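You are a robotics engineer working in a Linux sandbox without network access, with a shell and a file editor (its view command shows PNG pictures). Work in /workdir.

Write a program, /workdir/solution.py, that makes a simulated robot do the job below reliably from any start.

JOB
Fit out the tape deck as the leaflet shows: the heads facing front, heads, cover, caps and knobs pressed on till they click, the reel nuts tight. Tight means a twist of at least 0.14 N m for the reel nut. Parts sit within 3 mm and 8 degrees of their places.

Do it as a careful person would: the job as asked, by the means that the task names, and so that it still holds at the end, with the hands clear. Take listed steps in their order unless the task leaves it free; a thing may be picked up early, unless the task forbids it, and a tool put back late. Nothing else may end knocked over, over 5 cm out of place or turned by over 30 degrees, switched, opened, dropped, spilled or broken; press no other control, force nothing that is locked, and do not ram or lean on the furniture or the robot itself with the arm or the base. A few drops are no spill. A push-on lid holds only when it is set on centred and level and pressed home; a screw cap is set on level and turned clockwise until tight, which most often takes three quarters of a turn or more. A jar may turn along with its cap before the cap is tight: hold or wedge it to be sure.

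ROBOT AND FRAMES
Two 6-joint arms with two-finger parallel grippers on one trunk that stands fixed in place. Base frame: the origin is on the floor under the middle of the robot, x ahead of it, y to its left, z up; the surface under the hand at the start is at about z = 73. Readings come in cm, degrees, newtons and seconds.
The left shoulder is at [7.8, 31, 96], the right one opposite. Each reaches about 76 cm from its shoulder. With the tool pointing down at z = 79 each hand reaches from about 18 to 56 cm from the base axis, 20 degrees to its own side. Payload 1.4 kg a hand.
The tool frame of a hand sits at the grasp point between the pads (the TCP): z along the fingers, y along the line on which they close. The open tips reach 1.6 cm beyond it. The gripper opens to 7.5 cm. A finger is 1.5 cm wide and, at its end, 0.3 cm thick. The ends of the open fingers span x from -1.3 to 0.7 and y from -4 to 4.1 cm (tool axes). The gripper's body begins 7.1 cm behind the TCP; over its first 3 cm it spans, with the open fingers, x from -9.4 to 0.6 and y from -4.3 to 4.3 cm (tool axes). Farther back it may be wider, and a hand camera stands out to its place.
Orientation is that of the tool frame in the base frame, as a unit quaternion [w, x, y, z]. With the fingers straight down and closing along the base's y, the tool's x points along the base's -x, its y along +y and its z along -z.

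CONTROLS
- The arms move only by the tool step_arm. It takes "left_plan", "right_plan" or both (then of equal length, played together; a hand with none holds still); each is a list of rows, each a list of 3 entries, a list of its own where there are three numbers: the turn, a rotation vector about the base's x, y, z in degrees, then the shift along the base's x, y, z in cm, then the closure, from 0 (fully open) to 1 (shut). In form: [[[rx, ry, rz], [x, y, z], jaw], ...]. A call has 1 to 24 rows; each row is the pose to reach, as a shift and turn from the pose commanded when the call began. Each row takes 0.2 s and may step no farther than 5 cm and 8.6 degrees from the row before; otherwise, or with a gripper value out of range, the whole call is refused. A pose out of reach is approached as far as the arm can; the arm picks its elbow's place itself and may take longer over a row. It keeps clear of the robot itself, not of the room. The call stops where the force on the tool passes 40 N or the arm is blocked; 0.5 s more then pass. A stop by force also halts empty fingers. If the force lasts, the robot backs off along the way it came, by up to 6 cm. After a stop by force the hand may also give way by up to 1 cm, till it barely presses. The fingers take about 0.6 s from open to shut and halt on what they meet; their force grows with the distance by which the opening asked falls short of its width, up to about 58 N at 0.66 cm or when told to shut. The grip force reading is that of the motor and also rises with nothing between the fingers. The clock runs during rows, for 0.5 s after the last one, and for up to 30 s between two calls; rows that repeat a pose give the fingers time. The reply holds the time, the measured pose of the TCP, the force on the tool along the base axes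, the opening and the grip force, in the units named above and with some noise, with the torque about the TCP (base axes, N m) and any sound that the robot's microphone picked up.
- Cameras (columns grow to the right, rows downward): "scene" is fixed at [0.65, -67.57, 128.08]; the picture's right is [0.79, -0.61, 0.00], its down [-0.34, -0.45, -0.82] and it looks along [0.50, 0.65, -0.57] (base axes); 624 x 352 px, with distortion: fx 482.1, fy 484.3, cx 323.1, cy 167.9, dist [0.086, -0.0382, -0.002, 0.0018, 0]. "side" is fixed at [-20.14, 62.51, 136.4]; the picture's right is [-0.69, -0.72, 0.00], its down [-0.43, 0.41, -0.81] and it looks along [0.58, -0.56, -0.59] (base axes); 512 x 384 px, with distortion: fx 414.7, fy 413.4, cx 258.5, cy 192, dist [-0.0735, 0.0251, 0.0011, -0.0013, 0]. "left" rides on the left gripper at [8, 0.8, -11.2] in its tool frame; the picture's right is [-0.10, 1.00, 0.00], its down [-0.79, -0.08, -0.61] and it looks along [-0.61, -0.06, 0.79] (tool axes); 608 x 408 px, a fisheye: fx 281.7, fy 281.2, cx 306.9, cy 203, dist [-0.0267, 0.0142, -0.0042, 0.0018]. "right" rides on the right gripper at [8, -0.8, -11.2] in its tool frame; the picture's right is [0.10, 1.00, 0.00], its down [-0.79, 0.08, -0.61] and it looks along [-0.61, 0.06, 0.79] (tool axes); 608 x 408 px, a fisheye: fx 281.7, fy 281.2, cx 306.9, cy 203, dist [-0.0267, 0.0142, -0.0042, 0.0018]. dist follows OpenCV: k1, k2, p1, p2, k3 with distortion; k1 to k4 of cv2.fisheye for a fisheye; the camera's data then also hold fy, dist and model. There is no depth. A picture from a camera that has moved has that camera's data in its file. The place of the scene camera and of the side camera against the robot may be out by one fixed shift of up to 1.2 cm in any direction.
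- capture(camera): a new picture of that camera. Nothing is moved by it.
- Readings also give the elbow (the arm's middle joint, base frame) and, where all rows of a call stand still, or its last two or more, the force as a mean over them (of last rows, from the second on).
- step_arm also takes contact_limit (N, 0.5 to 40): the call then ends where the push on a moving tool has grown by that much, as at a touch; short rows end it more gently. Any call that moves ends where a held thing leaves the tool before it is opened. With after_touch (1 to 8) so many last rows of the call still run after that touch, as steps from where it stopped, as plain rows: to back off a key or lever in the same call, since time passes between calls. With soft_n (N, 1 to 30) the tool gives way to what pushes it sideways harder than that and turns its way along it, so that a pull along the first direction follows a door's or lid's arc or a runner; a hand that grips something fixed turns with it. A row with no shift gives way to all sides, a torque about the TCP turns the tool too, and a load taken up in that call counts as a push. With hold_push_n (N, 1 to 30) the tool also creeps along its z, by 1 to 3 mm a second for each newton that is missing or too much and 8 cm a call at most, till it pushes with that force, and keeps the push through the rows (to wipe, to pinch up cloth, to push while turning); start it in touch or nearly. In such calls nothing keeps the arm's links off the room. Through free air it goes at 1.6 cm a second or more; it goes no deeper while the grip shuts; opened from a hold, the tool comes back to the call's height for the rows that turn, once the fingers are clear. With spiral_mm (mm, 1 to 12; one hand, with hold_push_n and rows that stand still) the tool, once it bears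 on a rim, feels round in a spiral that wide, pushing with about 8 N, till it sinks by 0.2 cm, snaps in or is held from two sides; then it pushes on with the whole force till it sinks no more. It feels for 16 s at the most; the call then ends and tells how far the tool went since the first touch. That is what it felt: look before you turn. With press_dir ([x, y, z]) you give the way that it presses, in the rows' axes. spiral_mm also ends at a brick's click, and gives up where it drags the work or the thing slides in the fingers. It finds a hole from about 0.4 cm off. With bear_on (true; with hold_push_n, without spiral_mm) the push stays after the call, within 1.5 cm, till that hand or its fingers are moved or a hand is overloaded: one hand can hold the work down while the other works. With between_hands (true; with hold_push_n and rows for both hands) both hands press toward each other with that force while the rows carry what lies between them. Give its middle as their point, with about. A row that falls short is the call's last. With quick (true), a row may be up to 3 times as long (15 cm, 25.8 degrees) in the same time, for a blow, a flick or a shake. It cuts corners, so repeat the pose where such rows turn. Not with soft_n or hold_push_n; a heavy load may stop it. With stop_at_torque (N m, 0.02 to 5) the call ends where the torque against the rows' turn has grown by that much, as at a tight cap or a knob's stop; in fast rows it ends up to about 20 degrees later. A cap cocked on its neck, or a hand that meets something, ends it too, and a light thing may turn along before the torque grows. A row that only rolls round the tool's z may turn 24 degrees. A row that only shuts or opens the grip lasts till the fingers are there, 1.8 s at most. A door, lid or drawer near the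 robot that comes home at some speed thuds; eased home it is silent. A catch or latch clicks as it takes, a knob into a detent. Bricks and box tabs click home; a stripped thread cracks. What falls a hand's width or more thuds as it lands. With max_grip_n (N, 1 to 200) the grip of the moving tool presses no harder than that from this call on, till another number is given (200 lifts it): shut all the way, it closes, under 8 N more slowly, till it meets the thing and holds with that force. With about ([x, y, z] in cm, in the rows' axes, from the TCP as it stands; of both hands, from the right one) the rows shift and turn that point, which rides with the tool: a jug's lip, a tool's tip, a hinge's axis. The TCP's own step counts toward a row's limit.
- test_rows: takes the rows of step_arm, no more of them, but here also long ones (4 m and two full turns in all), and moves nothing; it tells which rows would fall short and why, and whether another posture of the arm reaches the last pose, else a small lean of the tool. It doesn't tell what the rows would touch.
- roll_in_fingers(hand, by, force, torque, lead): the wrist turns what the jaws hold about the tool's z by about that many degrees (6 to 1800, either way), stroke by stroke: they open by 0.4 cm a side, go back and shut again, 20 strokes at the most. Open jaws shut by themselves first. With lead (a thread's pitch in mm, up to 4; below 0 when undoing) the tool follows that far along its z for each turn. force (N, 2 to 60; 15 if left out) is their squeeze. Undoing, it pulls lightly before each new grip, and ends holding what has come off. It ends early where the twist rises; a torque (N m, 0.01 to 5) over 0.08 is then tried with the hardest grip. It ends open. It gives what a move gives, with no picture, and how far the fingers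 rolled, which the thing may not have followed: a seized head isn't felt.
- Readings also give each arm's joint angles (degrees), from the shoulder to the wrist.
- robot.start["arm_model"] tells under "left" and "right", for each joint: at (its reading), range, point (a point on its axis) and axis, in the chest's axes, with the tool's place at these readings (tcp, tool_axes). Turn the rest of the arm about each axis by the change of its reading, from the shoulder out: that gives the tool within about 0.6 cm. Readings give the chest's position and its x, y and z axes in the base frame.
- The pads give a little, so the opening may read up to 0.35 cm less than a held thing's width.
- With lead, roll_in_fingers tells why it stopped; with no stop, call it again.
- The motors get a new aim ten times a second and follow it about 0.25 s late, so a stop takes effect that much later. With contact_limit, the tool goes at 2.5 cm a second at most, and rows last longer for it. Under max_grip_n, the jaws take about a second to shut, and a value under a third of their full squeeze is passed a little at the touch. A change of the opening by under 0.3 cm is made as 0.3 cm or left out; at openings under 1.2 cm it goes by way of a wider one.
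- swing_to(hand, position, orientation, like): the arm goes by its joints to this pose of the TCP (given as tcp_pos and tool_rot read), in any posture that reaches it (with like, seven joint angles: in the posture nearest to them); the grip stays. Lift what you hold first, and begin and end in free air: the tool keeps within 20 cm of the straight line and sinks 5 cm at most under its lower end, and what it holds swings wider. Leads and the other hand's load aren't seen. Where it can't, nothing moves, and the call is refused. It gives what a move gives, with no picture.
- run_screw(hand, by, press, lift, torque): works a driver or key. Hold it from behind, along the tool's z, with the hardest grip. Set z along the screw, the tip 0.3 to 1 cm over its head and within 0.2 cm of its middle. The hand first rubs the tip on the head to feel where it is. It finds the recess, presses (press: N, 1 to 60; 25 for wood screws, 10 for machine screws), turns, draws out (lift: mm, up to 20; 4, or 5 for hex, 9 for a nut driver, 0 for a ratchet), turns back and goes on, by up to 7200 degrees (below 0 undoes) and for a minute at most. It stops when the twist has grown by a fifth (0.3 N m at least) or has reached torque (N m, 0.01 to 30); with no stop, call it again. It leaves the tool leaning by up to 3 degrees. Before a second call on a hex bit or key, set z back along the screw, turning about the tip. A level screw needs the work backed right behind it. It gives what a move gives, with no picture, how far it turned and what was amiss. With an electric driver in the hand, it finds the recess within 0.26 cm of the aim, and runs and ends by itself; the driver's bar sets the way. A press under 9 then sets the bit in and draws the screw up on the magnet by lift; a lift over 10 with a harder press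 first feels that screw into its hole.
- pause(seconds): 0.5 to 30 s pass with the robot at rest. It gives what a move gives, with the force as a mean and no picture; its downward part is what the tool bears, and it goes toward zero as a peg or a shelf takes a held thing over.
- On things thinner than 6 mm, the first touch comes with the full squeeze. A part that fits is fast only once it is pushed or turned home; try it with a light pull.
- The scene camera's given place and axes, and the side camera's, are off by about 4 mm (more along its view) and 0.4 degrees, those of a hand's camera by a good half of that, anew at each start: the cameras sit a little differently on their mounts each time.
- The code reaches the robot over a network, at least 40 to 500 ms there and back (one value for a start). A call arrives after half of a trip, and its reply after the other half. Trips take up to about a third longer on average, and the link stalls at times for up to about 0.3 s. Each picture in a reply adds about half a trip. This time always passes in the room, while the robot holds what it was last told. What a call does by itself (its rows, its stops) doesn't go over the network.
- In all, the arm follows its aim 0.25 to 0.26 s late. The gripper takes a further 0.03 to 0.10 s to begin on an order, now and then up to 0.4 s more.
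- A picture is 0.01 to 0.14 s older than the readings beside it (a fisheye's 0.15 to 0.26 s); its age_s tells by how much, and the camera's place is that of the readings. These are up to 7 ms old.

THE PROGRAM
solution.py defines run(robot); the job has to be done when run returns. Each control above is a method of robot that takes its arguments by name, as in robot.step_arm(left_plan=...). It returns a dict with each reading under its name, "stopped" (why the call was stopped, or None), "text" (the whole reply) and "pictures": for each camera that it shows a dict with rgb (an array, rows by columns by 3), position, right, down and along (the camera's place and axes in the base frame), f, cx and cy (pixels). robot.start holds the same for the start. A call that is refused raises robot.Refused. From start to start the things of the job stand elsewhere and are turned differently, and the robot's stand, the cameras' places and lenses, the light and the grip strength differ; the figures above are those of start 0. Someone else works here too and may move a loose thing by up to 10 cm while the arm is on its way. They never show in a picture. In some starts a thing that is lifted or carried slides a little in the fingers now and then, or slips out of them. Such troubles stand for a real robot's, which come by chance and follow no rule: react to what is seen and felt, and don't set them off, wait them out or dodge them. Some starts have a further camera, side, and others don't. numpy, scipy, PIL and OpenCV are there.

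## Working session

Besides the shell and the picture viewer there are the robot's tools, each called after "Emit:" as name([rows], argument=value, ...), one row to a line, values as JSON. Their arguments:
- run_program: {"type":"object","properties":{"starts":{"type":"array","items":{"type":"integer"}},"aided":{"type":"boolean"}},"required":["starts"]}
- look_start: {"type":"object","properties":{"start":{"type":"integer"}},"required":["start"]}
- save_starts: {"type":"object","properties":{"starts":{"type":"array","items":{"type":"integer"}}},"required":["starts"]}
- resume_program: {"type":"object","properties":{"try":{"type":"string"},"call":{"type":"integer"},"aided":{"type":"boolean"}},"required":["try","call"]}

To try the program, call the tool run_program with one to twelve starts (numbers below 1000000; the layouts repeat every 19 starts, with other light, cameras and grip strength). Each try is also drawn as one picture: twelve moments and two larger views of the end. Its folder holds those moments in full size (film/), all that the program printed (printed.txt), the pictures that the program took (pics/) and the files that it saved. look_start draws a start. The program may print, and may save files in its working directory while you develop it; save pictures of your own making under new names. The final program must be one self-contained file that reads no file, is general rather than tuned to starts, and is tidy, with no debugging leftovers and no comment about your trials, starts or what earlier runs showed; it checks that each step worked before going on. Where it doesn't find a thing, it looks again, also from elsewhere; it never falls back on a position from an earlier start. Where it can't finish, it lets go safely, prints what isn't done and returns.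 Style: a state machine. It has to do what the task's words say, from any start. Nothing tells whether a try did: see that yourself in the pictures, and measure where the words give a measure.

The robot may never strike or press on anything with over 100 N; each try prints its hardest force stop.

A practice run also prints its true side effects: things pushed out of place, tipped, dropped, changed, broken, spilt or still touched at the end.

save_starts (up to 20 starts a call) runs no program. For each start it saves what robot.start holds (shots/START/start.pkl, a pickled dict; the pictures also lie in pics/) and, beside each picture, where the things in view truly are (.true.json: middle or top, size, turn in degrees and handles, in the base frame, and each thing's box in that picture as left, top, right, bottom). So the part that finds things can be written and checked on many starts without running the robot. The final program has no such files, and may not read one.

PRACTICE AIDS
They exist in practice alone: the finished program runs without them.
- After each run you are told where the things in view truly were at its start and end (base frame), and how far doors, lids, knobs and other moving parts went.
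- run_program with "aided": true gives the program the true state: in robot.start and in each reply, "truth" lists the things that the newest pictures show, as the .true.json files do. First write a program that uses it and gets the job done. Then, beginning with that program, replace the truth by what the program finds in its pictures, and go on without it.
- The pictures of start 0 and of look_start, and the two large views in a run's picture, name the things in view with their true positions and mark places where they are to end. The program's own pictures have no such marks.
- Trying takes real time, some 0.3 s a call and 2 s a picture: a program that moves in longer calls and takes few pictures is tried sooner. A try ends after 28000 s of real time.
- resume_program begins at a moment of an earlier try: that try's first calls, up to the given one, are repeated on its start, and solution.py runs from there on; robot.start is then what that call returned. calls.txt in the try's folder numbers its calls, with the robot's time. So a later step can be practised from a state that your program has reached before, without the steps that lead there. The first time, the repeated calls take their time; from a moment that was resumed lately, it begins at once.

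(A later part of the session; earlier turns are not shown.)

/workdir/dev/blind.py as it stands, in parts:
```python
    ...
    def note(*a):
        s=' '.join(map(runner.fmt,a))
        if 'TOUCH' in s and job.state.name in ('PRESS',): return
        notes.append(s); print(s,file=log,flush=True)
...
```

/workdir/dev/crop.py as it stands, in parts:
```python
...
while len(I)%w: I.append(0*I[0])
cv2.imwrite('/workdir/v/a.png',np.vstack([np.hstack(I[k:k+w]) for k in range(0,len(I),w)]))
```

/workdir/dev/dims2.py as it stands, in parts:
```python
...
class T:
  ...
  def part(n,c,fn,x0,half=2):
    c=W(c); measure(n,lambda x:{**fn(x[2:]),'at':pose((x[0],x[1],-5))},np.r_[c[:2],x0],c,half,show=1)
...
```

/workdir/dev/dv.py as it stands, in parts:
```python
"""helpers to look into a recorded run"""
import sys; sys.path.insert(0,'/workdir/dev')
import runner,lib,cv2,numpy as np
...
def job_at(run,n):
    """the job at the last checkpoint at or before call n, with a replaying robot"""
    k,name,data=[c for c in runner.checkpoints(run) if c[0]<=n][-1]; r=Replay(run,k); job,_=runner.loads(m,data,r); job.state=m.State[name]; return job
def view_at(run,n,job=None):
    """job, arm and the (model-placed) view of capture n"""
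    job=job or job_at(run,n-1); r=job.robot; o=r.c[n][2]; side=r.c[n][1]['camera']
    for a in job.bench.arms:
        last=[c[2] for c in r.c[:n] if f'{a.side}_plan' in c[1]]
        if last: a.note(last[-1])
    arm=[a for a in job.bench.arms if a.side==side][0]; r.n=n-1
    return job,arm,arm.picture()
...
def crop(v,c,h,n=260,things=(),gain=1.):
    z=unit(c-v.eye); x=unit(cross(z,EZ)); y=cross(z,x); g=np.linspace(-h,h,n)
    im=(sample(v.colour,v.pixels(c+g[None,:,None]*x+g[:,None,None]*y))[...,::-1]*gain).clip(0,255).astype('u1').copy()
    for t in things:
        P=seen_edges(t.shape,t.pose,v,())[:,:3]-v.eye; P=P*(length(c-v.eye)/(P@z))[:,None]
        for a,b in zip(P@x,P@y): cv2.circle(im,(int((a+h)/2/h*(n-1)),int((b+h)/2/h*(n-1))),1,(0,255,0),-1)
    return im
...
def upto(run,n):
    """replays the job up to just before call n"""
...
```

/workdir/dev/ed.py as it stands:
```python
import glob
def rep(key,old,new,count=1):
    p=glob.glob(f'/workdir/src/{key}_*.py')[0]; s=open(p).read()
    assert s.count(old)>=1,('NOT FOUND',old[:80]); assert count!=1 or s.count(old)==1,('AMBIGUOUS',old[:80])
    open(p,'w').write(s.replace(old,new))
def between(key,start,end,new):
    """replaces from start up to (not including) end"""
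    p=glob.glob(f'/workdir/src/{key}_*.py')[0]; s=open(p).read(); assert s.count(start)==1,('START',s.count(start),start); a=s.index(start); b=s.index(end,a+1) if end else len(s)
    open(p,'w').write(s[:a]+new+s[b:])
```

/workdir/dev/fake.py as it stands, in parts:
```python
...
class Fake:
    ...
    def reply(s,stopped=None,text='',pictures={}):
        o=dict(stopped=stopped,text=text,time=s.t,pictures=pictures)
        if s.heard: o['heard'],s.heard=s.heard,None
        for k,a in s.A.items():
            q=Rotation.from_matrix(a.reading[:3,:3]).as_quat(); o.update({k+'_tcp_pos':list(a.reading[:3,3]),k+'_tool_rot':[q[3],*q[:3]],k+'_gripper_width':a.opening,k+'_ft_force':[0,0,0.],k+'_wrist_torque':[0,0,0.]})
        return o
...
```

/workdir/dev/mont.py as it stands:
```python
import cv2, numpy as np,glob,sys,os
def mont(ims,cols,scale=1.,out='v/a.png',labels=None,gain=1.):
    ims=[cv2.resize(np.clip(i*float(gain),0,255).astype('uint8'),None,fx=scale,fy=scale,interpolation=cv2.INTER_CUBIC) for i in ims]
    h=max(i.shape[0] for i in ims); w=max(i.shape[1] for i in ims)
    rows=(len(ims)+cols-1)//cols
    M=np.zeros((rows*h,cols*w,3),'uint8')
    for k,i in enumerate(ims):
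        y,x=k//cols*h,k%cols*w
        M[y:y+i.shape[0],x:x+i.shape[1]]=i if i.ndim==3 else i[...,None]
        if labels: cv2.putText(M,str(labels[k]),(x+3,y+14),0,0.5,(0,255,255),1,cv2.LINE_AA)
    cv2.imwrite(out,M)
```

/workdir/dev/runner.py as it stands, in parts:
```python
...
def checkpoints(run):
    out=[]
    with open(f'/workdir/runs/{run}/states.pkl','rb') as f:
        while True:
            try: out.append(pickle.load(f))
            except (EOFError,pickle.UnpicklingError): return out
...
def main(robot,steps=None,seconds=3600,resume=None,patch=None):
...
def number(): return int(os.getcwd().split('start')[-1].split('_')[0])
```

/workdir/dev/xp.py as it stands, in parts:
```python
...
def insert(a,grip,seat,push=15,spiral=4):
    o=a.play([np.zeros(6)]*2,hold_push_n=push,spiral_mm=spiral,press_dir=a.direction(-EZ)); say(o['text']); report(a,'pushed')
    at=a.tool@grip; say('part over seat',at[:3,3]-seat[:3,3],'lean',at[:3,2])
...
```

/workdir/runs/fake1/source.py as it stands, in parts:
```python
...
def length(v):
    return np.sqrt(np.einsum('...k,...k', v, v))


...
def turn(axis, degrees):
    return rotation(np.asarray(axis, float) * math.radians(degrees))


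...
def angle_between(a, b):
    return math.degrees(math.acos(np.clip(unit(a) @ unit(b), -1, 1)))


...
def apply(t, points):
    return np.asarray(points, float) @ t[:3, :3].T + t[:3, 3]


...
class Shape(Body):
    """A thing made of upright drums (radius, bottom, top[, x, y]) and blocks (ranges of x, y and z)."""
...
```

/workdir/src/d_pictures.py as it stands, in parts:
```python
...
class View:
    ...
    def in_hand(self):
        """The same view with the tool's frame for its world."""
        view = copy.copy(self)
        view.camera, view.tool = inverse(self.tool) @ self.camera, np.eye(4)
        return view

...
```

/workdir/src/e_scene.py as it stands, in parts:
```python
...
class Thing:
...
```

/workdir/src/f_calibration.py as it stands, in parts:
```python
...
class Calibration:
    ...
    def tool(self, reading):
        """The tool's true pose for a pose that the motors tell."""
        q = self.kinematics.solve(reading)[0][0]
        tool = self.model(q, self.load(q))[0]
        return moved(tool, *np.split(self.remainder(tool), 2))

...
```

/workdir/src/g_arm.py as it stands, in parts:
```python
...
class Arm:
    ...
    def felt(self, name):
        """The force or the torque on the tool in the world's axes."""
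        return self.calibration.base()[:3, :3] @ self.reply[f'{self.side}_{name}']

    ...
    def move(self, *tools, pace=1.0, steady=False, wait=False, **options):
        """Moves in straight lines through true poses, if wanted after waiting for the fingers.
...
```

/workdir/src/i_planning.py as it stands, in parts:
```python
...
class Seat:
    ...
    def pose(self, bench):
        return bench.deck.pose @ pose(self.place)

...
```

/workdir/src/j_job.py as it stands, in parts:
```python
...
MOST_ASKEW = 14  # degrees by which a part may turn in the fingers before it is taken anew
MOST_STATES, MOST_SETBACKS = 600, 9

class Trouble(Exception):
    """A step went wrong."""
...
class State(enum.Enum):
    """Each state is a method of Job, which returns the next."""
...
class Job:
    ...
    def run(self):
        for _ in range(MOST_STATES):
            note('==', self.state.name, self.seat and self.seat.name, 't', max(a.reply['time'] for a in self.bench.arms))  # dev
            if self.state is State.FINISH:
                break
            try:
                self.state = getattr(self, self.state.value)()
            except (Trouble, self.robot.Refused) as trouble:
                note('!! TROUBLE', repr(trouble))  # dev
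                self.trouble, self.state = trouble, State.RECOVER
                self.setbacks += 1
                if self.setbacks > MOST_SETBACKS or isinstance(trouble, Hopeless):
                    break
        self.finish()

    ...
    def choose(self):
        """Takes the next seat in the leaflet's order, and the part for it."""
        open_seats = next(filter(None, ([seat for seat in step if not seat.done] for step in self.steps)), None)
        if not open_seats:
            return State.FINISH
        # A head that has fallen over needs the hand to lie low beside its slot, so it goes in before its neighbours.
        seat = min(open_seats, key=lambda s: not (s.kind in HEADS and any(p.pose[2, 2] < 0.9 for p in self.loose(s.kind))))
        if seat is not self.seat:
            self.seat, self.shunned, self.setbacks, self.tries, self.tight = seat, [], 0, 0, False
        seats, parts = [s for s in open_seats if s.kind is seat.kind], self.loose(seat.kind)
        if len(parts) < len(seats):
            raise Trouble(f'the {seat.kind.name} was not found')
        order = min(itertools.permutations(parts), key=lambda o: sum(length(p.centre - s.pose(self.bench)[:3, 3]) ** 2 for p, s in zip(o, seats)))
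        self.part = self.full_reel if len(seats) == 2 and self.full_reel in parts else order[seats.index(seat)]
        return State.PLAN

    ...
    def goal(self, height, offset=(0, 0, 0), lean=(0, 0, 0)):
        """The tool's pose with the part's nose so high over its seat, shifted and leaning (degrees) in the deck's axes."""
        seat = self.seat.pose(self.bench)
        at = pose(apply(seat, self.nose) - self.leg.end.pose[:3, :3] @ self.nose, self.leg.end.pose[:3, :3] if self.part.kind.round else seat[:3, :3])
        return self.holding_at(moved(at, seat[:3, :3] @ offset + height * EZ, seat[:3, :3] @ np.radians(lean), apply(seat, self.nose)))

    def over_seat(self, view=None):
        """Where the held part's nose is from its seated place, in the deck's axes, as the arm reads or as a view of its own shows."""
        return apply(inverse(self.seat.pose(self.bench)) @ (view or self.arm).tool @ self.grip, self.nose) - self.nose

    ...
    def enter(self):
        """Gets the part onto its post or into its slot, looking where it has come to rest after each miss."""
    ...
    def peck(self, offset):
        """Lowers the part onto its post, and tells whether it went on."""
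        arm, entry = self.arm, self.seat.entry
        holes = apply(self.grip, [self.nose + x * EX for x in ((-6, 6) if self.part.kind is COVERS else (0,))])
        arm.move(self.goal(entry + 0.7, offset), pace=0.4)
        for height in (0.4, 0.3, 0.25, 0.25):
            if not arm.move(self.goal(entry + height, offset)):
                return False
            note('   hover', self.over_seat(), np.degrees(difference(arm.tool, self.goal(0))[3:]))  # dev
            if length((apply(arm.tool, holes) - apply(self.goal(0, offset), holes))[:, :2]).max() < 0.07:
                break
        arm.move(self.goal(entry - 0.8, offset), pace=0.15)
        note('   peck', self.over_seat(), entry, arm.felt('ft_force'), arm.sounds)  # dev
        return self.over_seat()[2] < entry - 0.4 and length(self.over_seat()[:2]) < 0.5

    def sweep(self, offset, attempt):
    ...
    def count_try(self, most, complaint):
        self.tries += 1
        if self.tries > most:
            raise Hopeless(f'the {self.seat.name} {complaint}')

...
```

```bash
cd /workdir; cat > /tmp/t.py <<'E'
import sys; sys.path.insert(0,'/workdir/dev')
from dv import *
run='017_start159'; I=[]
job=job_at(run,562); G=Job.run.__globals__; G['note']=lambda *a:None
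real=Arm.look; V=[]
def look(s,*a,**k):
    v=real(s,*a,**k); V.append((job.robot.n,v,job.grip.copy(),s.bench.deck.pose.copy())); return v
Arm.look=look
try: job.enter()
except Exception as e: print(repr(e))
for n,v,g,d in [V[k] for k in (0,1,3,5,7,11,13,15) if k<len(V)]:
    at=v.tool@g; c=apply(d,(*KNOB_POSTS[1],1.6))
    im=crop(v,c,2.2,400,[Thing('k',KNOB,at),Thing('p',Shape([(0.65,0,.4),(0.3,.4,1.5)]),d@pose((*KNOB_POSTS[1],0)))]); cv2.putText(im,str(n),(5,25),0,.8,(255,0,0),2); I.append(im)
    print(n,'slant',angle_between(v.eye-c,EZ),length(v.eye-c))
while len(I)%4: I.append(0*I[0])
cv2.imwrite('/workdir/v/a.png',np.vstack([np.hstack(I[k:k+4]) for k in range(0,len(I),4)]))
E
python /tmp/t.py
```

```text
Trouble('the knob would not go into its place')
563 slant 44.812064553937 16.156404977997088
570 slant 49.97142211972704 15.001103660224253
576 slant 50.231545404234026 14.977008409820685
582 slant 50.15859374267198 14.999649878118216
588 slant 50.34321162238085 14.993282886618353
601 slant 50.874950362553456 14.974066111494817
610 slant 50.618857187967 14.970270517315443
618 slant 50.69529566821124 15.181907942390591
```

View /workdir/v/a.png

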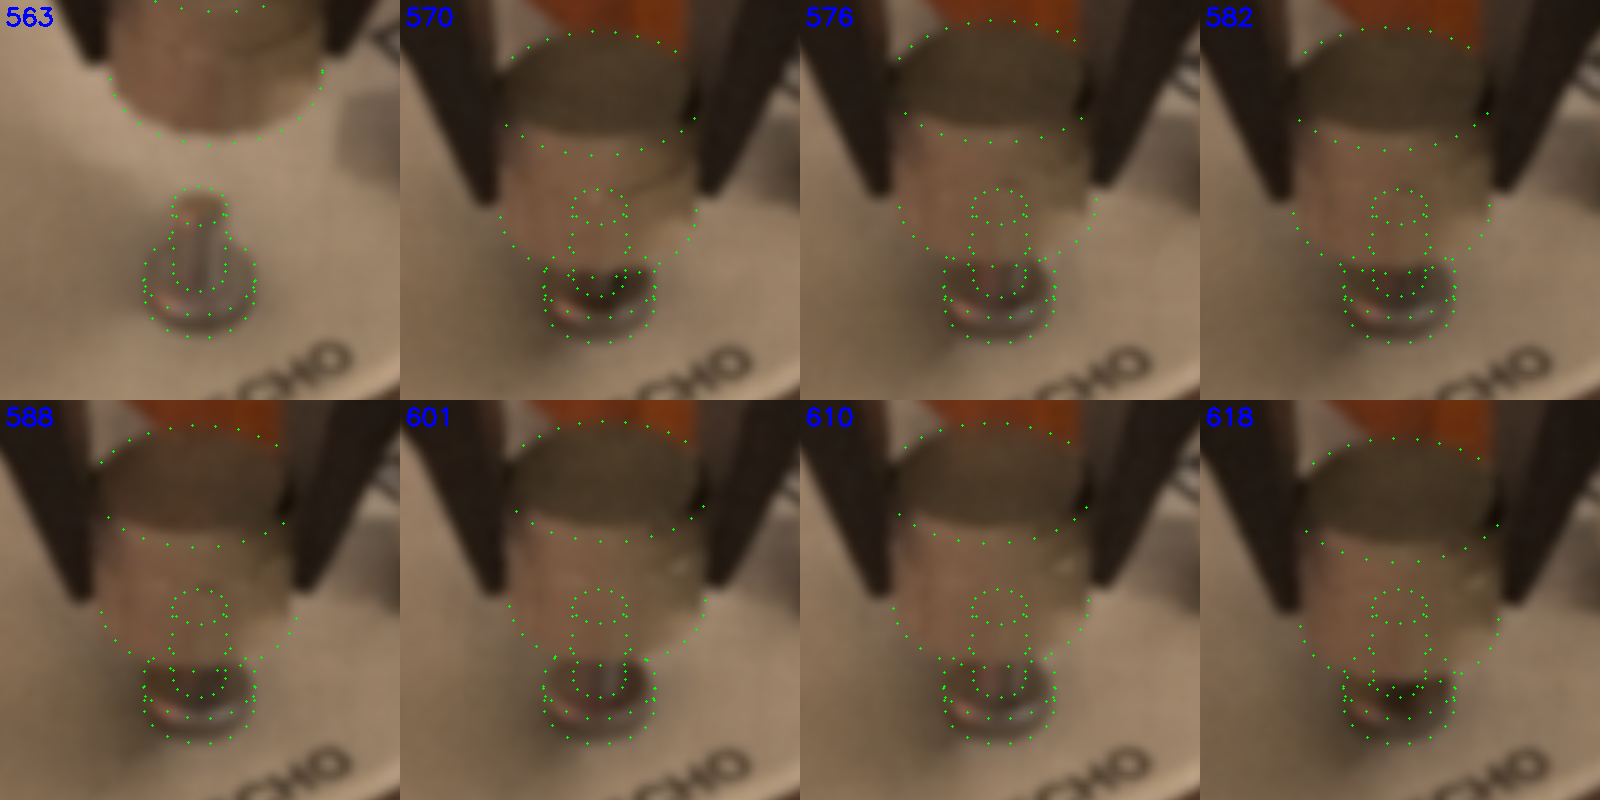

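```bash
cd /workdir; cat > dev/held.py <<'E'
"""held.py run:call ... : crops of the held part with the believed outline"""
import sys; sys.path.insert(0,'/workdir/dev')
from dv import *
I=[]
for a in sys.argv[1:]:
    run,n=a.split(':'); n=int(n)
    job=upto(run,n+1); _,arm,v=view_at(run,n,job); own=v.in_hand() if arm is job.arm else v
    at=job.arm.tool@job.grip
    th=Thing('k',job.part.shape,at); h=1.2+.6*job.part.shape.radius
    im=crop(v,th.centre,h,390,[th],1.3); cv2.putText(im,a,(5,25),0,.6,(255,0,0),2); I.append(im)
while len(I)%4: I.append(0*I[0])
cv2.imwrite('/workdir/v/a.png',np.vstack([np.hstack(I[k:k+4]) for k in range(0,len(I),4)]))
E
cat > /tmp/t.py <<'E'
import sys; sys.path.insert(0,'/workdir/dev')
from dv import *
I=[]
for run,ns in (('017_start159',(542,545,560,563,647,650,677,680)),):
  for n in ns:
    k=[c for c in runner.checkpoints(run) if c[0]>=n and c[1] in('ENTER','PRESS','RECOVER')][0]
    job=job_at(run,k[0]); grip=job.grip
    if job.robot.c[n][0]!='capture': n=[j for j in range(n-3,n+3) if job.robot.c[j][0]=='capture'][0]
    _,arm,v=view_at(run,n,job); th=Thing('k',KNOB,v.tool@grip)
    im=crop(v,th.centre,1.9,390,[th],1.4); cv2.putText(im,str(n),(5,25),0,.6,(255,0,0),2); I.append(im)
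cv2.imwrite('/workdir/v/a.png',np.vstack([np.hstack(I[k:k+4]) for k in range(0,len(I),4)]))
E
python /tmp/t.py; sed -n 120,214p src/d_pictures.py
```

```text
        best = np.arange(len(edges)), np.argmax(peaks * np.exp(-0.5 * (steps / reach) ** 2), axis=1)
        shift = steps[best[1]] + 0.25 * (before - after)[best] / np.minimum((before - 2 * here + after)[best], -1e-6)
        found = pixels + shift.clip(-reach - 1, reach + 1)[:, None] * across
        return unit(cross(self.rays(found), edges[:, 3:6])), np.minimum(1, peaks[best] / 0.15)

    def misfit(self, points, normals):
        """How many pixels points lie off their planes, and how that changes per cm of their motion."""
        offset = points - self.eye
        slope = normals * (self.focal[0] / length(offset))[:, None]
        return np.sum(slope * offset, axis=1), slope

    def mute(self, edges):
        """Takes edges that are known to be there out of the grain."""
        edges = edges[self.shows(edges[:, :3])]
        ends = [self.pixels(edges[:, :3] + side * edges[:, 3:6]) for side in (-0.35, 0.35)]
        for a, b, direction in zip(*np.round(ends).astype(int), doubled(unit(ends[1] - ends[0]))):
            cv2.line(self.muted, a, b, direction, 4)

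    def grain(self, blur):
        """The direction of the picture's edges as a field of doubled angles, of length 0 (no edge) to 1."""
        if blur not in self.grains:
            image = np.sqrt(cv2.GaussianBlur(self.colour, (0, 0), 0.5) + 10)
            gx, gy = (cv2.Sobel(image, -1, *d, scale=1 / 8) for d in ((1, 0), (0, 1)))
            xx, yy, xy = (gx * gx).mean(2), (gy * gy).mean(2), (gx * gy).mean(2)
            field = np.dstack([yy - xx, -2 * xy]) / (xx + yy + 0.15 ** 2)[..., None]
            field *= 1 - np.sum(unit(field) * self.muted, axis=2, keepdims=True).clip(0) ** 4
            self.grains[blur] = cv2.GaussianBlur(field, (0, 0), blur) if blur else field
        return self.grains[blur]

    def corners(self):
        """How many edges of different directions meet about each pixel."""
        strength = length(self.grain(0))
        return cv2.GaussianBlur(strength ** 2, (0, 0), 8) - length(cv2.GaussianBlur(self.grain(0) * strength[..., None], (0, 0), 8))

    def support(self, edges, shifts, blur):
        """How well the picture bears out edges, summed over them, for each of several shifts of the whole."""
        return np.einsum('snc,nc->s', sample(self.grain(blur), self.shifted(edges[:, :3], shifts)), doubled(self.crossings(edges)[1]))


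def robust_weights(misfit, scale):
    return 1 / (1 + (misfit / scale) ** 2) ** 2 / scale ** 2


def seen_edges(shape, at, view, things):
    edges = placed(at, shape.outline(apply(inverse(at), view.eye)))
    return edges[view.shows(edges[:, :3], things)]


def support(shape, at, views, things=(), shifts=NO_SHIFT, blur=0):
    """How well the views bear out a shape at a pose (0 to 1), for each shift. What is barely in sight gets little."""
    total, count = np.zeros(len(shifts)), 0
    for view in views:
        edges = seen_edges(shape, at, view, things)
        if len(edges):
            total += view.support(edges, shifts, blur)
            count += len(edges)
    return total / (count + 15)


def refine(shape, at, views, freedom, things=(), reaches=(2.5, 1.5, 1.5), expected=None):
    """Fits a shape's pose to its edges in the views.

    The columns of freedom are the ways in which the pose may differ from the expected one: shifts and spins about
    the shape's middle, each of the size that is to be reckoned with.
    """
    expected = at if expected is None else expected
    pivot = apply(expected, shape.centre)

    def pose_at(amounts):
        motion = freedom @ amounts
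        return moved(expected, motion[:3], motion[3:], pivot)

    amounts = np.linalg.pinv(freedom) @ np.r_[apply(at, shape.centre) - pivot, difference(at, expected)[3:]]
    for reach in reaches:
        at, matches = pose_at(amounts), []
        for view in views:
            edges = seen_edges(shape, at, view, things)
            if len(edges):
                matches.append((view, apply(inverse(at), edges[:, :3]), *view.match(edges, reach)))
        for scale in np.geomspace(max(0.5, reach / 2), 0.5, 4):
            at, information, pull = pose_at(amounts), np.eye(len(amounts)), -amounts
            for view, own, normals, weights in matches:
                points = apply(at, own)
                misfit, slope = view.misfit(points, normals)
                jacobian = np.c_[slope, cross(points - apply(at, shape.centre), slope)] @ freedom
                weighted = jacobian.T * weights * robust_weights(misfit, scale) * 0.25
                information, pull = information + weighted @ jacobian, pull - weighted @ misfit
            amounts = amounts + np.linalg.solve(information, pull)
    return pose_at(amounts)


def freedom_of(shifts=(), spins=()):
    """The matrix for refine from shifts (cm) and spins (rotation vectors in degrees)."""
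    return np.array([np.r_[s, 0, 0, 0] for s in shifts] + [np.r_[0, 0, 0, np.radians(s)] for s in spins]).T
```

View /workdir/v/a.png

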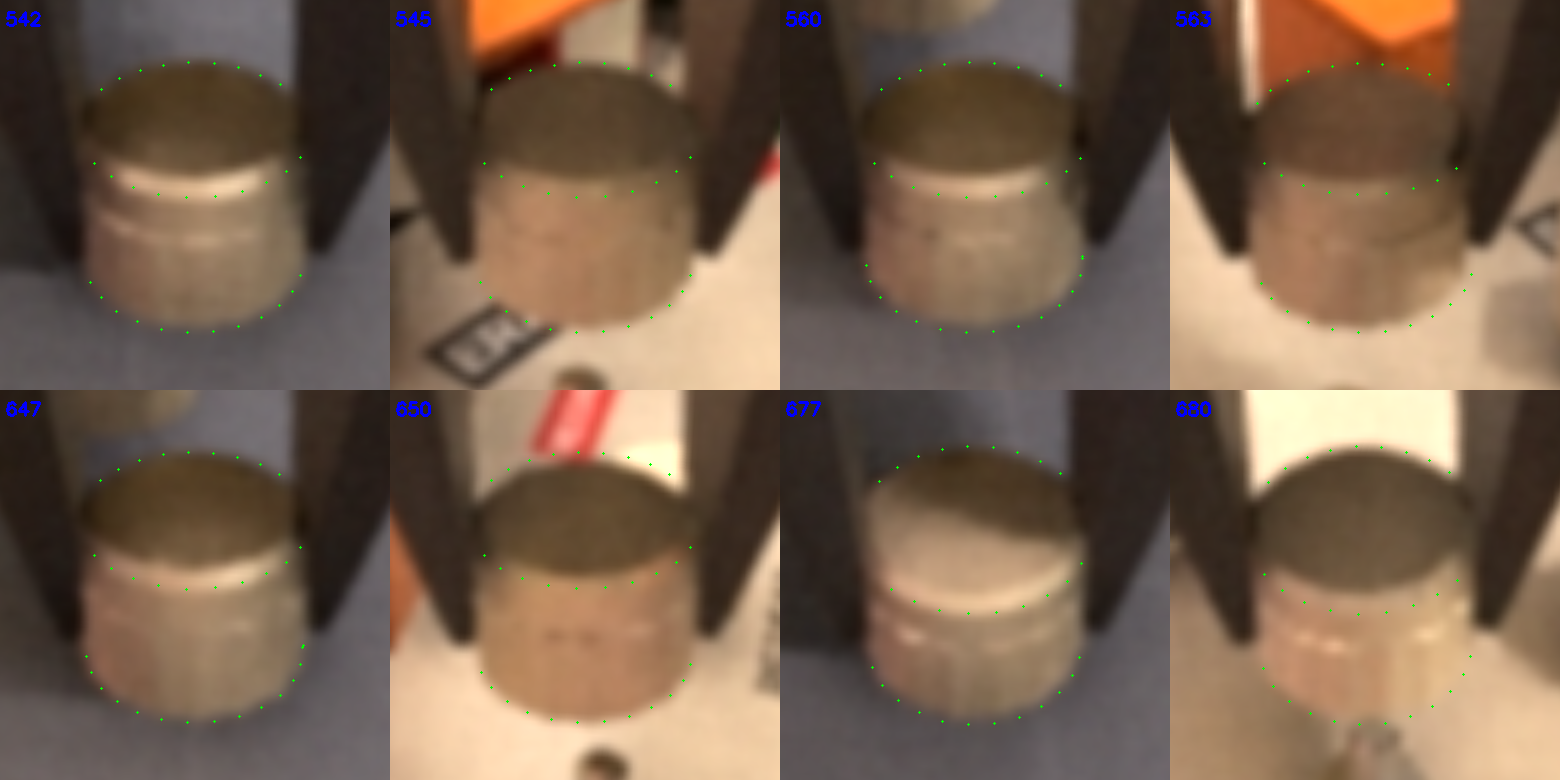

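```bash
cd /workdir; python - <<'E'
import sys; sys.path.insert(0,'dev')
from ed import *
rep('j','''        return self.over_seat()[2] < entry - 0.4 and length(self.over_seat()[:2]) < 0.5
''','''        if self.over_seat()[2] > entry - 0.4:
            rub = [self.goal(entry - 0.5, offset + (0.18 + 0.012 * k) * turn(EZ, 45 * k) @ EX) for k in range(20)]
            arm.move(*rub, self.goal(entry - 0.8, offset), self.goal(entry - 0.8, offset), steady=True)
            note('   rubbed', self.over_seat(), entry, arm.felt('ft_force'), arm.sounds)  # dev
        return self.over_seat()[2] < entry - 0.4 and length(self.over_seat()[:2]) < 0.5
''')
rep('j','"""Lowers the part onto its post, and tells whether it went on."""','"""Lowers the part onto its post, rubbing it round a little if it stays on top, and tells whether it went on."""')
rep('j','''            raise Trouble(f'the {seat.kind.name} was not found')
''','''            self.count_try(2, 'was not found')
            return State.FIND
''')
rep('j','''            if self.state is State.FINISH:
                break
''','''            if self.state is State.FINISH or max(arm.reply['time'] for arm in self.bench.arms) > MOST_SECONDS:
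                break
''')
rep('j','MOST_STATES, MOST_SETBACKS = 600, 9','MOST_STATES, MOST_SECONDS, MOST_SETBACKS = 600, 2700, 9')
E
cat > solution.py <<'E'
import sys; sys.path.insert(0,'/workdir/dev'); import runner
def run(robot):
    L=runner.number()%19
    keep={18:(0,2,4,6,7),8:(0,4,5,6,7),4:(4,5,6,7)}.get(L,(0,4,6,7))
    runner.main(robot,lambda s:[s[k] for k in keep],1500)
E
export OMP_NUM_THREADS=1 OPENBLAS_NUM_THREADS=1; cd dev; timeout 300 python blind.py 's[4:6]' 1 3; python -c "print([(n,n%19) for n in (187,183,188,192,189,179,182,194)])"
```

```text
3 The tape deck is fitted out.
   robot 86 real 4
[(187, 16), (183, 12), (188, 17), (192, 2), (189, 18), (179, 8), (182, 11), (194, 4)]
```

Emit:
run_program(starts=[187,183,188,192,189,179,182,194])

```text
start 187: the program ran to its end; ended at 512 s after 332 calls; force stops 0; side effects: none; picture: runs/018_start187/film.png
truly, at the start (base frame, cm): tape deck middle [54.4, -2.3, 78.7], turned -90.0 degrees; reel table middle [64.4, 21.2, 74.7], turned -90.0 degrees; full tape reel middle [62.4, 33.2, 77.7], turned -90.0 degrees; reel table middle [66.7, -27.4, 74.7], turned -75.0 degrees; empty tape reel middle [62.4, -37.8, 77.7], turned -90.0 degrees; guide roller middle [36.6, 32.3, 73.8], turned 89.0 degrees; guide roller middle [39.1, -47.5, 73.8], turned -176.0 degrees; pinch roller middle [38.2, -32.9, 74.4], turned 47.0 degrees; capstan sleeve middle [49.3, -25.4, 75.0], turned -104.0 degrees; reel nut middle [56.9, 20.5, 74.7], turned -90.0 degrees; reel nut middle [56.9, -25.1, 74.7], turned -90.0 degrees; roller cap middle [51.7, 23.8, 74.7], turned 100.0 degrees; roller cap middle [43.7, -24.5, 74.7], turned -90.0 degrees; roller cap middle [44.2, -31.9, 74.7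], turned -178.0 degrees; control knob middle [51.1, 31.0, 74.7], turned -170.0 degrees; control knob middle [49.9, 37.3, 74.7], turned -90.0 degrees
truly, at the end (base frame, cm): tape deck middle [54.4, -2.3, 78.7], turned -90.0 degrees; reel table middle [59.4, 6.2, 80.0], turned -120.0 degrees; full tape reel middle [59.4, 6.3, 81.4], turned -150.0 degrees; reel table middle [59.5, -10.7, 80.0], turned -87.0 degrees; empty tape reel middle [59.5, -10.7, 81.4], turned -54.0 degrees; guide roller middle [36.6, 32.3, 73.8], turned 89.0 degrees; guide roller middle [39.1, -47.5, 73.8], turned -176.0 degrees; pinch roller middle [38.2, -32.9, 74.4], turned 47.0 degrees; capstan sleeve middle [49.3, -25.4, 75.0], turned -104.0 degrees; reel nut middle [56.9, 20.5, 74.7], turned -90.0 degrees; reel nut middle [56.9, -25.1, 74.7], turned -90.0 degrees; roller cap middle [51.7, 23.8, 74.7], turned 100.0 degrees; roller cap middle [43.7, -24.5, 74.7], turned -90.0 degrees; roller cap middle [44.2, -31.9, 74.7], turned -178.0 degrees; control knob middle [51.1, 31.0, 74.7], turned -170.0 degrees; control knob middle [50.0, 37.3, 74.7], turned -90.0 degrees
The tape deck is fitted out.
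real 1208 cpu 111 calls 332

start 183: the program ran to its end; ended at 495 s after 307 calls; force stops 0; side effects: none; picture: runs/018_start183/film.png
truly, at the start (base frame, cm): tape deck middle [38.8, 0.5, 78.7], turned 176.0 degrees; reel table middle [51.2, 22.1, 74.7], turned 112.0 degrees; full tape reel middle [47.4, 38.2, 77.7], turned -90.0 degrees; reel table middle [50.8, -23.9, 74.7], turned -74.0 degrees; empty tape reel middle [47.4, -32.8, 77.7], turned -90.0 degrees; guide roller middle [27.8, 48.6, 73.8], turned 92.0 degrees; guide roller middle [39.7, -43.1, 73.8], turned -99.0 degrees; pinch roller middle [36.6, -24.7, 74.7], turned 102.0 degrees; capstan sleeve middle [26.5, -33.9, 75.0], turned -85.0 degrees; reel nut middle [41.9, 25.5, 74.7], turned -90.0 degrees; reel nut middle [41.9, -20.1, 74.7], turned -90.0 degrees; roller cap middle [34.9, 30.7, 74.7], turned -90.0 degrees; roller cap middle [28.7, -19.5, 74.7], turned -90.0 degrees; roller cap middle [27.6, -26.6, 74.7], turned 151.0 degrees; control knob middle [34.9, 36.5, 74.7], turned -90.0 degrees; control knob middle [33.8, 43.7, 74.7], turned 53.0 degrees
truly, at the end (base frame, cm): tape deck middle [38.7, 0.4, 78.7], turned 177.0 degrees; reel table middle [29.9, -4.0, 80.0], turned 66.0 degrees; full tape reel middle [46.9, -5.2, 81.4], turned -55.0 degrees; reel table middle [46.9, -5.1, 80.0], turned -132.0 degrees; empty tape reel middle [29.9, -4.2, 81.4], turned 50.0 degrees; guide roller middle [27.8, 48.6, 73.8], turned 92.0 degrees; guide roller middle [39.7, -43.1, 73.8], turned -99.0 degrees; pinch roller middle [36.2, -27.1, 74.7], turned 98.0 degrees; capstan sleeve middle [26.5, -34.1, 75.0], turned -85.0 degrees; reel nut middle [41.7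, 25.4, 74.7], turned -90.0 degrees; reel nut middle [41.8, -20.2, 74.7], turned -90.0 degrees; roller cap middle [34.7, 30.6, 74.7], turned -90.0 degrees; roller cap middle [28.6, -19.6, 74.7], turned -90.0 degrees; roller cap middle [27.6, -26.8, 74.7], turned 151.0 degrees; control knob middle [34.7, 36.4, 74.7], turned -90.0 degrees; control knob middle [33.6, 43.6, 74.7], turned 54.0 degrees
The tape deck is fitted out.
real 1150 cpu 72 calls 307

start 188: the program ran to its end; ended at 489 s after 360 calls; force stops 0; side effects: none; picture: runs/018_start188/film.png
truly, at the start (base frame, cm): tape deck middle [59.4, 2.7, 78.7], turned -90.0 degrees; reel table middle [70.2, 28.6, 74.7], turned 179.0 degrees; full tape reel middle [67.4, 38.2, 77.7], turned -90.0 degrees; reel table middle [69.4, -20.8, 74.7], turned -90.0 degrees; empty tape reel middle [67.4, -32.8, 77.7], turned -90.0 degrees; guide roller middle [42.9, 43.0, 74.3], turned -156.0 degrees; guide roller middle [41.6, -27.8, 73.8], turned 172.0 degrees; pinch roller middle [49.3, -31.1, 74.7], turned 58.0 degrees; capstan sleeve middle [44.6, -21.1, 75.0], turned -30.0 degrees; reel nut middle [61.9, 25.5, 74.7], turned -90.0 degrees; reel nut middle [60.0, -22.0, 74.7], turned 61.0 degrees; roller cap middle [54.9, 30.7, 74.7], turned -90.0 degrees; roller cap middle [48.7, -19.5, 74.7], turned -90.0 degrees; roller cap middle [48.7, -25.3, 74.7], turned -90.0 degrees; control knob middle [54.9, 36.5, 74.7], turned -90.0 degrees; control knob middle [54.9, 42.3, 74.7], turned -90.0 degrees
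truly, at the end (base frame, cm): tape deck middle [59.5, 2.7, 78.7], turned -90.0 degrees; reel table middle [70.2, 28.6, 74.7], turned 179.0 degrees; full tape reel middle [67.4, 38.2, 77.7], turned -90.0 degrees; reel table middle [69.5, -20.8, 74.7], turned -90.0 degrees; empty tape reel middle [67.5, -32.8, 77.7], turned -90.0 degrees; guide roller middle [42.9, 43.0, 74.2], turned -154.0 degrees; guide roller middle [41.6, -27.8, 73.8], turned 172.0 degrees; pinch roller middle [49.4, -31.1, 74.7], turned 58.0 degrees; capstan sleeve middle [44.7, -21.1, 75.0], turned -30.0 degrees; reel nut middle [61.9, 25.5, 74.7], turned -90.0 degrees; reel nut middle [60.1, -22.0, 74.7], turned 61.0 degrees; roller cap middle [54.9, 30.7, 74.7], turned -90.0 degrees; roller cap middle [48.8, -19.5, 74.7], turned -90.0 degrees; roller cap middle [48.8, -25.3, 74.7], turned -90.0 degrees; control knob middle [54.9, 36.5, 74.7], turned -90.0 degrees; control knob middle [54.9, 42.3, 74.7], turned -90.0 degrees
Not done: head cover, left reel table, right reel table, full reel, empty reel. The last trouble: the head cover would not go all the way down.
real 1421 cpu 64 calls 360

start 192: the program did not end by itself; ended at 692 s after 306 calls; force stops 4, the hardest at 46 N; side effects: none; picture: runs/018_start192/film.png
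truly, at the start (base frame, cm): tape deck middle [44.4, 7.7, 78.7], turned -90.0 degrees; reel table middle [54.0, 32.0, 74.7], turned -156.0 degrees; full tape reel middle [52.4, 43.2, 77.7], turned -90.0 degrees; reel table middle [57.4, -19.3, 74.7], turned 85.0 degrees; empty tape reel middle [52.4, -27.8, 77.7], turned -90.0 degrees; guide roller middle [27.4, 33.6, 73.8], turned -35.0 degrees; guide roller middle [39.9, -14.5, 74.7], turned -90.0 degrees; pinch roller middle [36.6, -25.2, 74.7], turned 24.0 degrees; capstan sleeve middle [44.9, -22.5, 75.0], turned -52.0 degrees; reel nut middle [47.3, 31.8, 74.7], turned 13.0 degrees; reel nut middle [46.9, -15.1, 74.7], turned -90.0 degrees; roller cap middle [38.1, 37.0, 74.7], turned -124.0 degrees; roller cap middle [34.2, -13.4, 74.7], turned 46.0 degrees; roller cap middle [33.7, -20.3, 74.7], turned -90.0 degrees; control knob middle [39.9, 41.5, 74.7], turned -90.0 degrees; control knob middle [39.9, 47.3, 74.7], turned -90.0 degrees
truly, at the end (base frame, cm): tape deck middle [44.4, 7.7, 78.7], turned -90.0 degrees; reel table middle [54.0, 32.0, 74.7], turned -156.0 degrees; full tape reel middle [52.4, 43.2, 77.7], turned -90.0 degrees; reel table middle [57.4, -19.3, 74.7], turned 85.0 degrees; empty tape reel middle [52.4, -27.8, 77.7], turned -90.0 degrees; guide roller middle [27.4, 33.6, 73.8], turned -35.0 degrees; guide roller middle [39.9, -14.5, 74.7], turned -90.0 degrees; pinch roller middle [36.6, -25.2, 74.7], turned 24.0 degrees; capstan sleeve middle [44.9, -22.5, 75.0], turned -52.0 degrees; reel nut middle [47.3, 31.8, 74.7], turned 13.0 degrees; reel nut middle [46.9, -15.1, 74.7], turned -90.0 degrees; roller cap middle [38.1, 37.0, 74.7], turned -124.0 degrees; roller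 cap middle [34.2, -13.4, 74.7], turned 46.0 degrees; roller cap middle [33.7, -20.3, 74.7], turned -90.0 degrees; control knob middle [39.9, 41.5, 74.7], turned -90.0 degrees; control knob middle [39.9, 47.3, 74.7], turned -90.0 degrees
WATCHDOG ['run', 'find', 'identify', 'find', 'go_on', 'fit_at', 'search', 'sights', 'colour_support', 'likeness']

start 189: the program did not end by itself; ended at 631 s after 338 calls; force stops 12, the hardest at 52 N; side effects: transport play is still touched; picture: runs/018_start189/film.png
truly, at the start (base frame, cm): tape deck middle [49.4, 12.7, 78.7], turned -90.0 degrees; reel table middle [59.4, 36.2, 74.7], turned -90.0 degrees; full tape reel middle [57.4, 48.2, 77.7], turned -90.0 degrees; reel table middle [59.8, -12.9, 74.7], turned 26.0 degrees; empty tape reel middle [57.4, -22.8, 77.7], turned -90.0 degrees; guide roller middle [32.0, 52.6, 74.1], turned 95.0 degrees; guide roller middle [31.7, -30.0, 73.8], turned -128.0 degrees; pinch roller middle [57.7, -31.3, 74.3], turned -108.0 degrees; capstan sleeve middle [52.6, -31.3, 74.1], turned 59.0 degrees; reel nut middle [53.5, 35.9, 74.7], turned 1.0 degrees; reel nut middle [52.4, -11.3, 74.7], turned 166.0 degrees; roller cap middle [44.9, 40.7, 74.7], turned -90.0 degrees; roller cap middle [38.7, -9.5, 74.7], turned -90.0 degrees; roller cap middle [38.7, -15.3, 74.7], turned -90.0 degrees; control knob middle [44.9, 46.5, 74.7], turned -90.0 degrees; control knob middle [44.9, 52.3, 74.7], turned -90.0 degrees
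truly, at the end (base frame, cm): tape deck middle [49.4, 12.8, 78.7], turned -90.0 degrees; reel table middle [59.4, 36.3, 74.7], turned -90.0 degrees; full tape reel middle [57.4, 48.3, 77.7], turned -90.0 degrees; reel table middle [59.8, -12.8, 74.7], turned 26.0 degrees; empty tape reel middle [57.4, -22.7, 77.7], turned -90.0 degrees; guide roller middle [32.0, 52.6, 74.1], turned 95.0 degrees; guide roller middle [31.7, -30.0, 73.8], turned -128.0 degrees; pinch roller middle [57.7, -31.2, 74.3], turned -108.0 degrees; capstan sleeve middle [52.6, -31.3, 74.1], turned 59.0 degrees; reel nut middle [53.5, 36.0, 74.7], turned 1.0 degrees; reel nut middle [52.4, -11.2, 74.7], turned 166.0 degrees; roller cap middle [44.9, 40.8, 74.7], turned -90.0 degrees; roller cap middle [38.8, -9.5, 74.7], turned -89.0 degrees; roller cap middle [38.7, -15.2, 74.7], turned -90.0 degrees; control knob middle [44.9, 46.6, 74.7], turned -90.0 degrees; control knob middle [44.9, 52.4, 74.7], turned -90.0 degrees
WATCHDOG ['run', 'recover', 'put_down', 'travel', 'swing', 'swing', 'follow', 'play']

start 179: the program ran to its end; ended at 435 s after 292 calls; force stops 0; side effects: none; picture: runs/018_start179/film.png
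truly, at the start (base frame, cm): tape deck middle [38.9, 6.6, 78.7], turned 1.0 degrees; reel table middle [51.1, 28.6, 74.7], turned -130.0 degrees; full tape reel middle [47.4, 43.2, 77.7], turned -90.0 degrees; reel table middle [49.4, -15.8, 74.7], turned -90.0 degrees; empty tape reel middle [47.4, -27.8, 77.7], turned -90.0 degrees; guide roller middle [40.4, 49.7, 74.7], turned -15.0 degrees; guide roller middle [33.0, -13.6, 74.7], turned -129.0 degrees; pinch roller middle [39.3, -27.4, 74.7], turned -84.0 degrees; capstan sleeve middle [43.6, -21.6, 75.0], turned -174.0 degrees; reel nut middle [41.0, 29.0, 74.7], turned 17.0 degrees; reel nut middle [41.9, -15.1, 74.7], turned -90.0 degrees; roller cap middle [34.9, 35.7, 74.7], turned -90.0 degrees; roller cap middle [28.7, -14.5, 74.7], turned -90.0 degrees; roller cap middle [27.6, -19.5, 74.7], turned 71.0 degrees; control knob middle [34.9, 41.5, 74.7], turned -90.0 degrees; control knob middle [34.9, 47.3, 74.7], turned -90.0 degrees
truly, at the end (base frame, cm): tape deck middle [38.9, 6.6, 78.7], turned 1.0 degrees; reel table middle [47.3, 11.8, 80.0], turned -162.0 degrees; full tape reel middle [30.3, 11.4, 81.4], turned -158.0 degrees; reel table middle [30.3, 11.4, 80.0], turned -100.0 degrees; empty tape reel middle [47.3, 11.8, 81.4], turned -139.0 degrees; guide roller middle [40.4, 49.7, 74.7], turned -15.0 degrees; guide roller middle [33.0, -13.6, 74.7], turned -129.0 degrees; pinch roller middle [39.3, -27.4, 74.7], turned -84.0 degrees; capstan sleeve middle [43.6, -21.6, 75.0], turned -174.0 degrees; reel nut middle [41.0, 29.0, 74.7], turned 16.0 degrees; reel nut middle [41.9, -15.1, 74.7], turned -90.0 degrees; roller cap middle [33.4, 36.2, 74.7], turned -86.0 degrees; roller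 cap middle [28.7, -14.5, 74.7], turned -90.0 degrees; roller cap middle [27.6, -19.5, 74.7], turned 71.0 degrees; control knob middle [29.6, -3.8, 80.2], turned -162.0 degrees; control knob middle [34.1, -3.7, 80.2], turned -164.0 degrees
The tape deck is fitted out.
real 968 cpu 50 calls 292

start 182: the program ran to its end; ended at 566 s after 410 calls; force stops 0; side effects: none; picture: runs/018_start182/film.png
truly, at the start (base frame, cm): tape deck middle [49.4, 12.7, 78.7], turned -90.0 degrees; reel table middle [59.4, 36.2, 74.7], turned -90.0 degrees; full tape reel middle [57.4, 48.2, 77.7], turned -90.0 degrees; reel table middle [59.4, -10.8, 74.7], turned -90.0 degrees; empty tape reel middle [57.4, -22.8, 77.7], turned -90.0 degrees; guide roller middle [49.6, 46.3, 74.7], turned 174.0 degrees; guide roller middle [33.0, -2.4, 74.3], turned -148.0 degrees; pinch roller middle [49.6, -18.2, 74.7], turned -176.0 degrees; capstan sleeve middle [35.4, -19.2, 75.0], turned 119.0 degrees; reel nut middle [50.2, 34.4, 74.7], turned -61.0 degrees; reel nut middle [50.6, -11.9, 74.7], turned -97.0 degrees; roller cap middle [44.9, 40.7, 74.7], turned -90.0 degrees; roller cap middle [38.7, -9.5, 74.7], turned -90.0 degrees; roller cap middle [39.6, -16.3, 74.7], turned 38.0 degrees; control knob middle [44.9, 46.5, 74.7], turned -90.0 degrees; control knob middle [45.8, 51.7, 74.7], turned -59.0 degrees
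truly, at the end (base frame, cm): tape deck middle [49.4, 12.7, 78.7], turned -90.0 degrees; reel table middle [54.5, 21.2, 80.0], turned -107.0 degrees; full tape reel middle [54.5, 21.2, 81.4], turned -152.0 degrees; reel table middle [54.4, 4.3, 80.0], turned -106.0 degrees; empty tape reel middle [54.4, 4.2, 81.4], turned -73.0 degrees; guide roller middle [49.6, 46.3, 74.7], turned 174.0 degrees; guide roller middle [33.0, -2.4, 74.3], turned -149.0 degrees; pinch roller middle [49.6, -18.2, 74.7], turned -176.0 degrees; capstan sleeve middle [35.4, -19.2, 75.0], turned 118.0 degrees; reel nut middle [50.2, 34.4, 74.7], turned -61.0 degrees; reel nut middle [50.6, -11.9, 74.7], turned -98.0 degrees; roller cap middle [44.9, 40.7, 74.7], turned -90.0 degrees; roller cap middle [38.7, -9.5, 74.7], turned -90.0 degrees; roller cap middle [39.6, -16.3, 74.7], turned 38.0 degrees; control knob middle [44.9, 46.5, 74.7], turned -90.0 degrees; control knob middle [45.8, 51.7, 74.7], turned -59.0 degrees
The tape deck is fitted out.
real 1477 cpu 78 calls 410

start 194: the program ran to its end; ended at 492 s after 204 calls; force stops 0; side effects: none; picture: runs/018_start194/film.png
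truly, at the start (base frame, cm): tape deck middle [54.4, 7.7, 78.7], turned -90.0 degrees; reel table middle [66.5, 33.9, 74.7], turned 166.0 degrees; full tape reel middle [62.4, 43.2, 77.7], turned -90.0 degrees; reel table middle [64.4, -15.8, 74.7], turned -90.0 degrees; empty tape reel middle [62.4, -27.8, 77.7], turned -90.0 degrees; guide roller middle [49.9, 29.9, 74.7], turned -90.0 degrees; guide roller middle [49.9, -14.5, 74.7], turned -90.0 degrees; pinch roller middle [38.1, -19.6, 74.4], turned 102.0 degrees; capstan sleeve middle [54.0, -23.6, 75.0], turned -140.0 degrees; reel nut middle [55.4, 31.1, 74.7], turned 66.0 degrees; reel nut middle [56.9, -15.1, 74.7], turned -90.0 degrees; roller cap middle [48.7, 37.0, 74.7], turned -49.0 degrees; roller cap middle [43.7, -14.5, 74.7], turned -90.0 degrees; roller cap middle [45.3, -21.6, 74.7], turned 142.0 degrees; control knob middle [49.9, 41.5, 74.7], turned -90.0 degrees; control knob middle [49.9, 47.3, 74.7], turned -90.0 degrees
truly, at the end (base frame, cm): tape deck middle [54.4, 7.7, 78.7], turned -90.0 degrees; reel table middle [66.5, 33.9, 74.7], turned 166.0 degrees; full tape reel middle [62.4, 43.2, 77.7], turned -90.0 degrees; reel table middle [64.4, -15.8, 74.7], turned -90.0 degrees; empty tape reel middle [62.4, -27.8, 77.7], turned -90.0 degrees; guide roller middle [49.9, 29.9, 74.7], turned -90.0 degrees; guide roller middle [49.9, -14.5, 74.7], turned -90.0 degrees; pinch roller middle [38.1, -19.6, 74.4], turned 103.0 degrees; capstan sleeve middle [54.0, -23.6, 75.0], turned -140.0 degrees; reel nut middle [55.4, 31.1, 74.7], turned 66.0 degrees; reel nut middle [56.9, -15.1, 74.7], turned -90.0 degrees; roller cap middle [48.7, 37.0, 74.7], turned -49.0 degrees; roller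 cap middle [43.7, -14.5, 74.7], turned -90.0 degrees; roller cap middle [45.3, -21.6, 74.7], turned 142.0 degrees; control knob middle [49.9, 41.5, 74.7], turned -90.0 degrees; control knob middle [49.9, 47.3, 74.7], turned -90.0 degrees
Not done: head cover, knob 1, knob 2, knob 3, left reel table, right reel table, full reel, empty reel. The last trouble: the head cover was not found.
real 834 cpu 167 calls 204
```

```bash
cd /workdir; for r in 187 183 188 192 189 179 182 194; do echo "--- $r"; grep -E "TROUBLE|GONE|dragged|rubbed|Error" runs/018_start$r/log.txt | sed 's/  */ /g' | cut -c1-140 | head -24; done
```

```text
--- 187
 239 rubbed [.46 .74 4.3] 4.40 [2.2 4.2 5.8] 
 258 dragged [-2.1 .86 .00] [-2.1 1.4 -.19] [1.6 -8.3 2.1] snap
--- 183
 222 rubbed [-.30 -.29 4.1] 4.40 [2.4 -3.5 7.2] 
--- 188
 91 !! TROUBLE Trouble('the record head has turned in the fingers')
 294 !! TROUBLE Trouble('no way was found to take the cover')
 359 !! TROUBLE Hopeless('the head cover would not go all the way down')
--- 192
 136 !! TROUBLE Trouble('the erase head has turned in the fingers')
 153 !! TROUBLE Trouble('the fingers did not get hold of the erase head')
 291 !! TROUBLE Trouble('the erase head has turned in the fingers')
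 302 GONE erase head [-13.2 1.8 6.0]
--- 189
 85 !! TROUBLE Trouble('the play head has turned in the fingers')
 94 GONE play head [14.0 -10.0 6.0]
 105 GONE play head [15.5 -9.0 6.0]
 158 !! TROUBLE Trouble('the play head has turned in the fingers')
 167 GONE play head [15.5 -9.0 5.9]
 188 !! TROUBLE Trouble('the play head has turned in the fingers')
 197 GONE play head [16.9 -7.6 5.8]
 335 !! TROUBLE Trouble('the play head has turned in the fingers')
--- 179
 142 rubbed [-.06 -.14 .42] 1.10 [.80 .81 -.59] 
 198 !! TROUBLE Slipped('the reel table slipped out of the fingers')
--- 182
 33 GONE play head [-34.3 -8.1 .98]
 76 !! TROUBLE Trouble('the play head has turned in the fingers')
 109 !! TROUBLE Trouble('the play head has turned in the fingers')
 140 !! TROUBLE Trouble('the play head has turned in the fingers')
 149 GONE play head [15.1 -9.2 6.0]
 182 !! TROUBLE Trouble('the play head has turned in the fingers')
--- 194
 31 !! TROUBLE Trouble('no way was found to take the cover')
 37 !! TROUBLE Trouble('no way was found to take the cover')
 42 !! TROUBLE Trouble('no way was found to take the cover')
 81 !! TROUBLE Trouble('the cover has not stayed in its place')
 203 !! TROUBLE Hopeless('the head cover was not found')
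```

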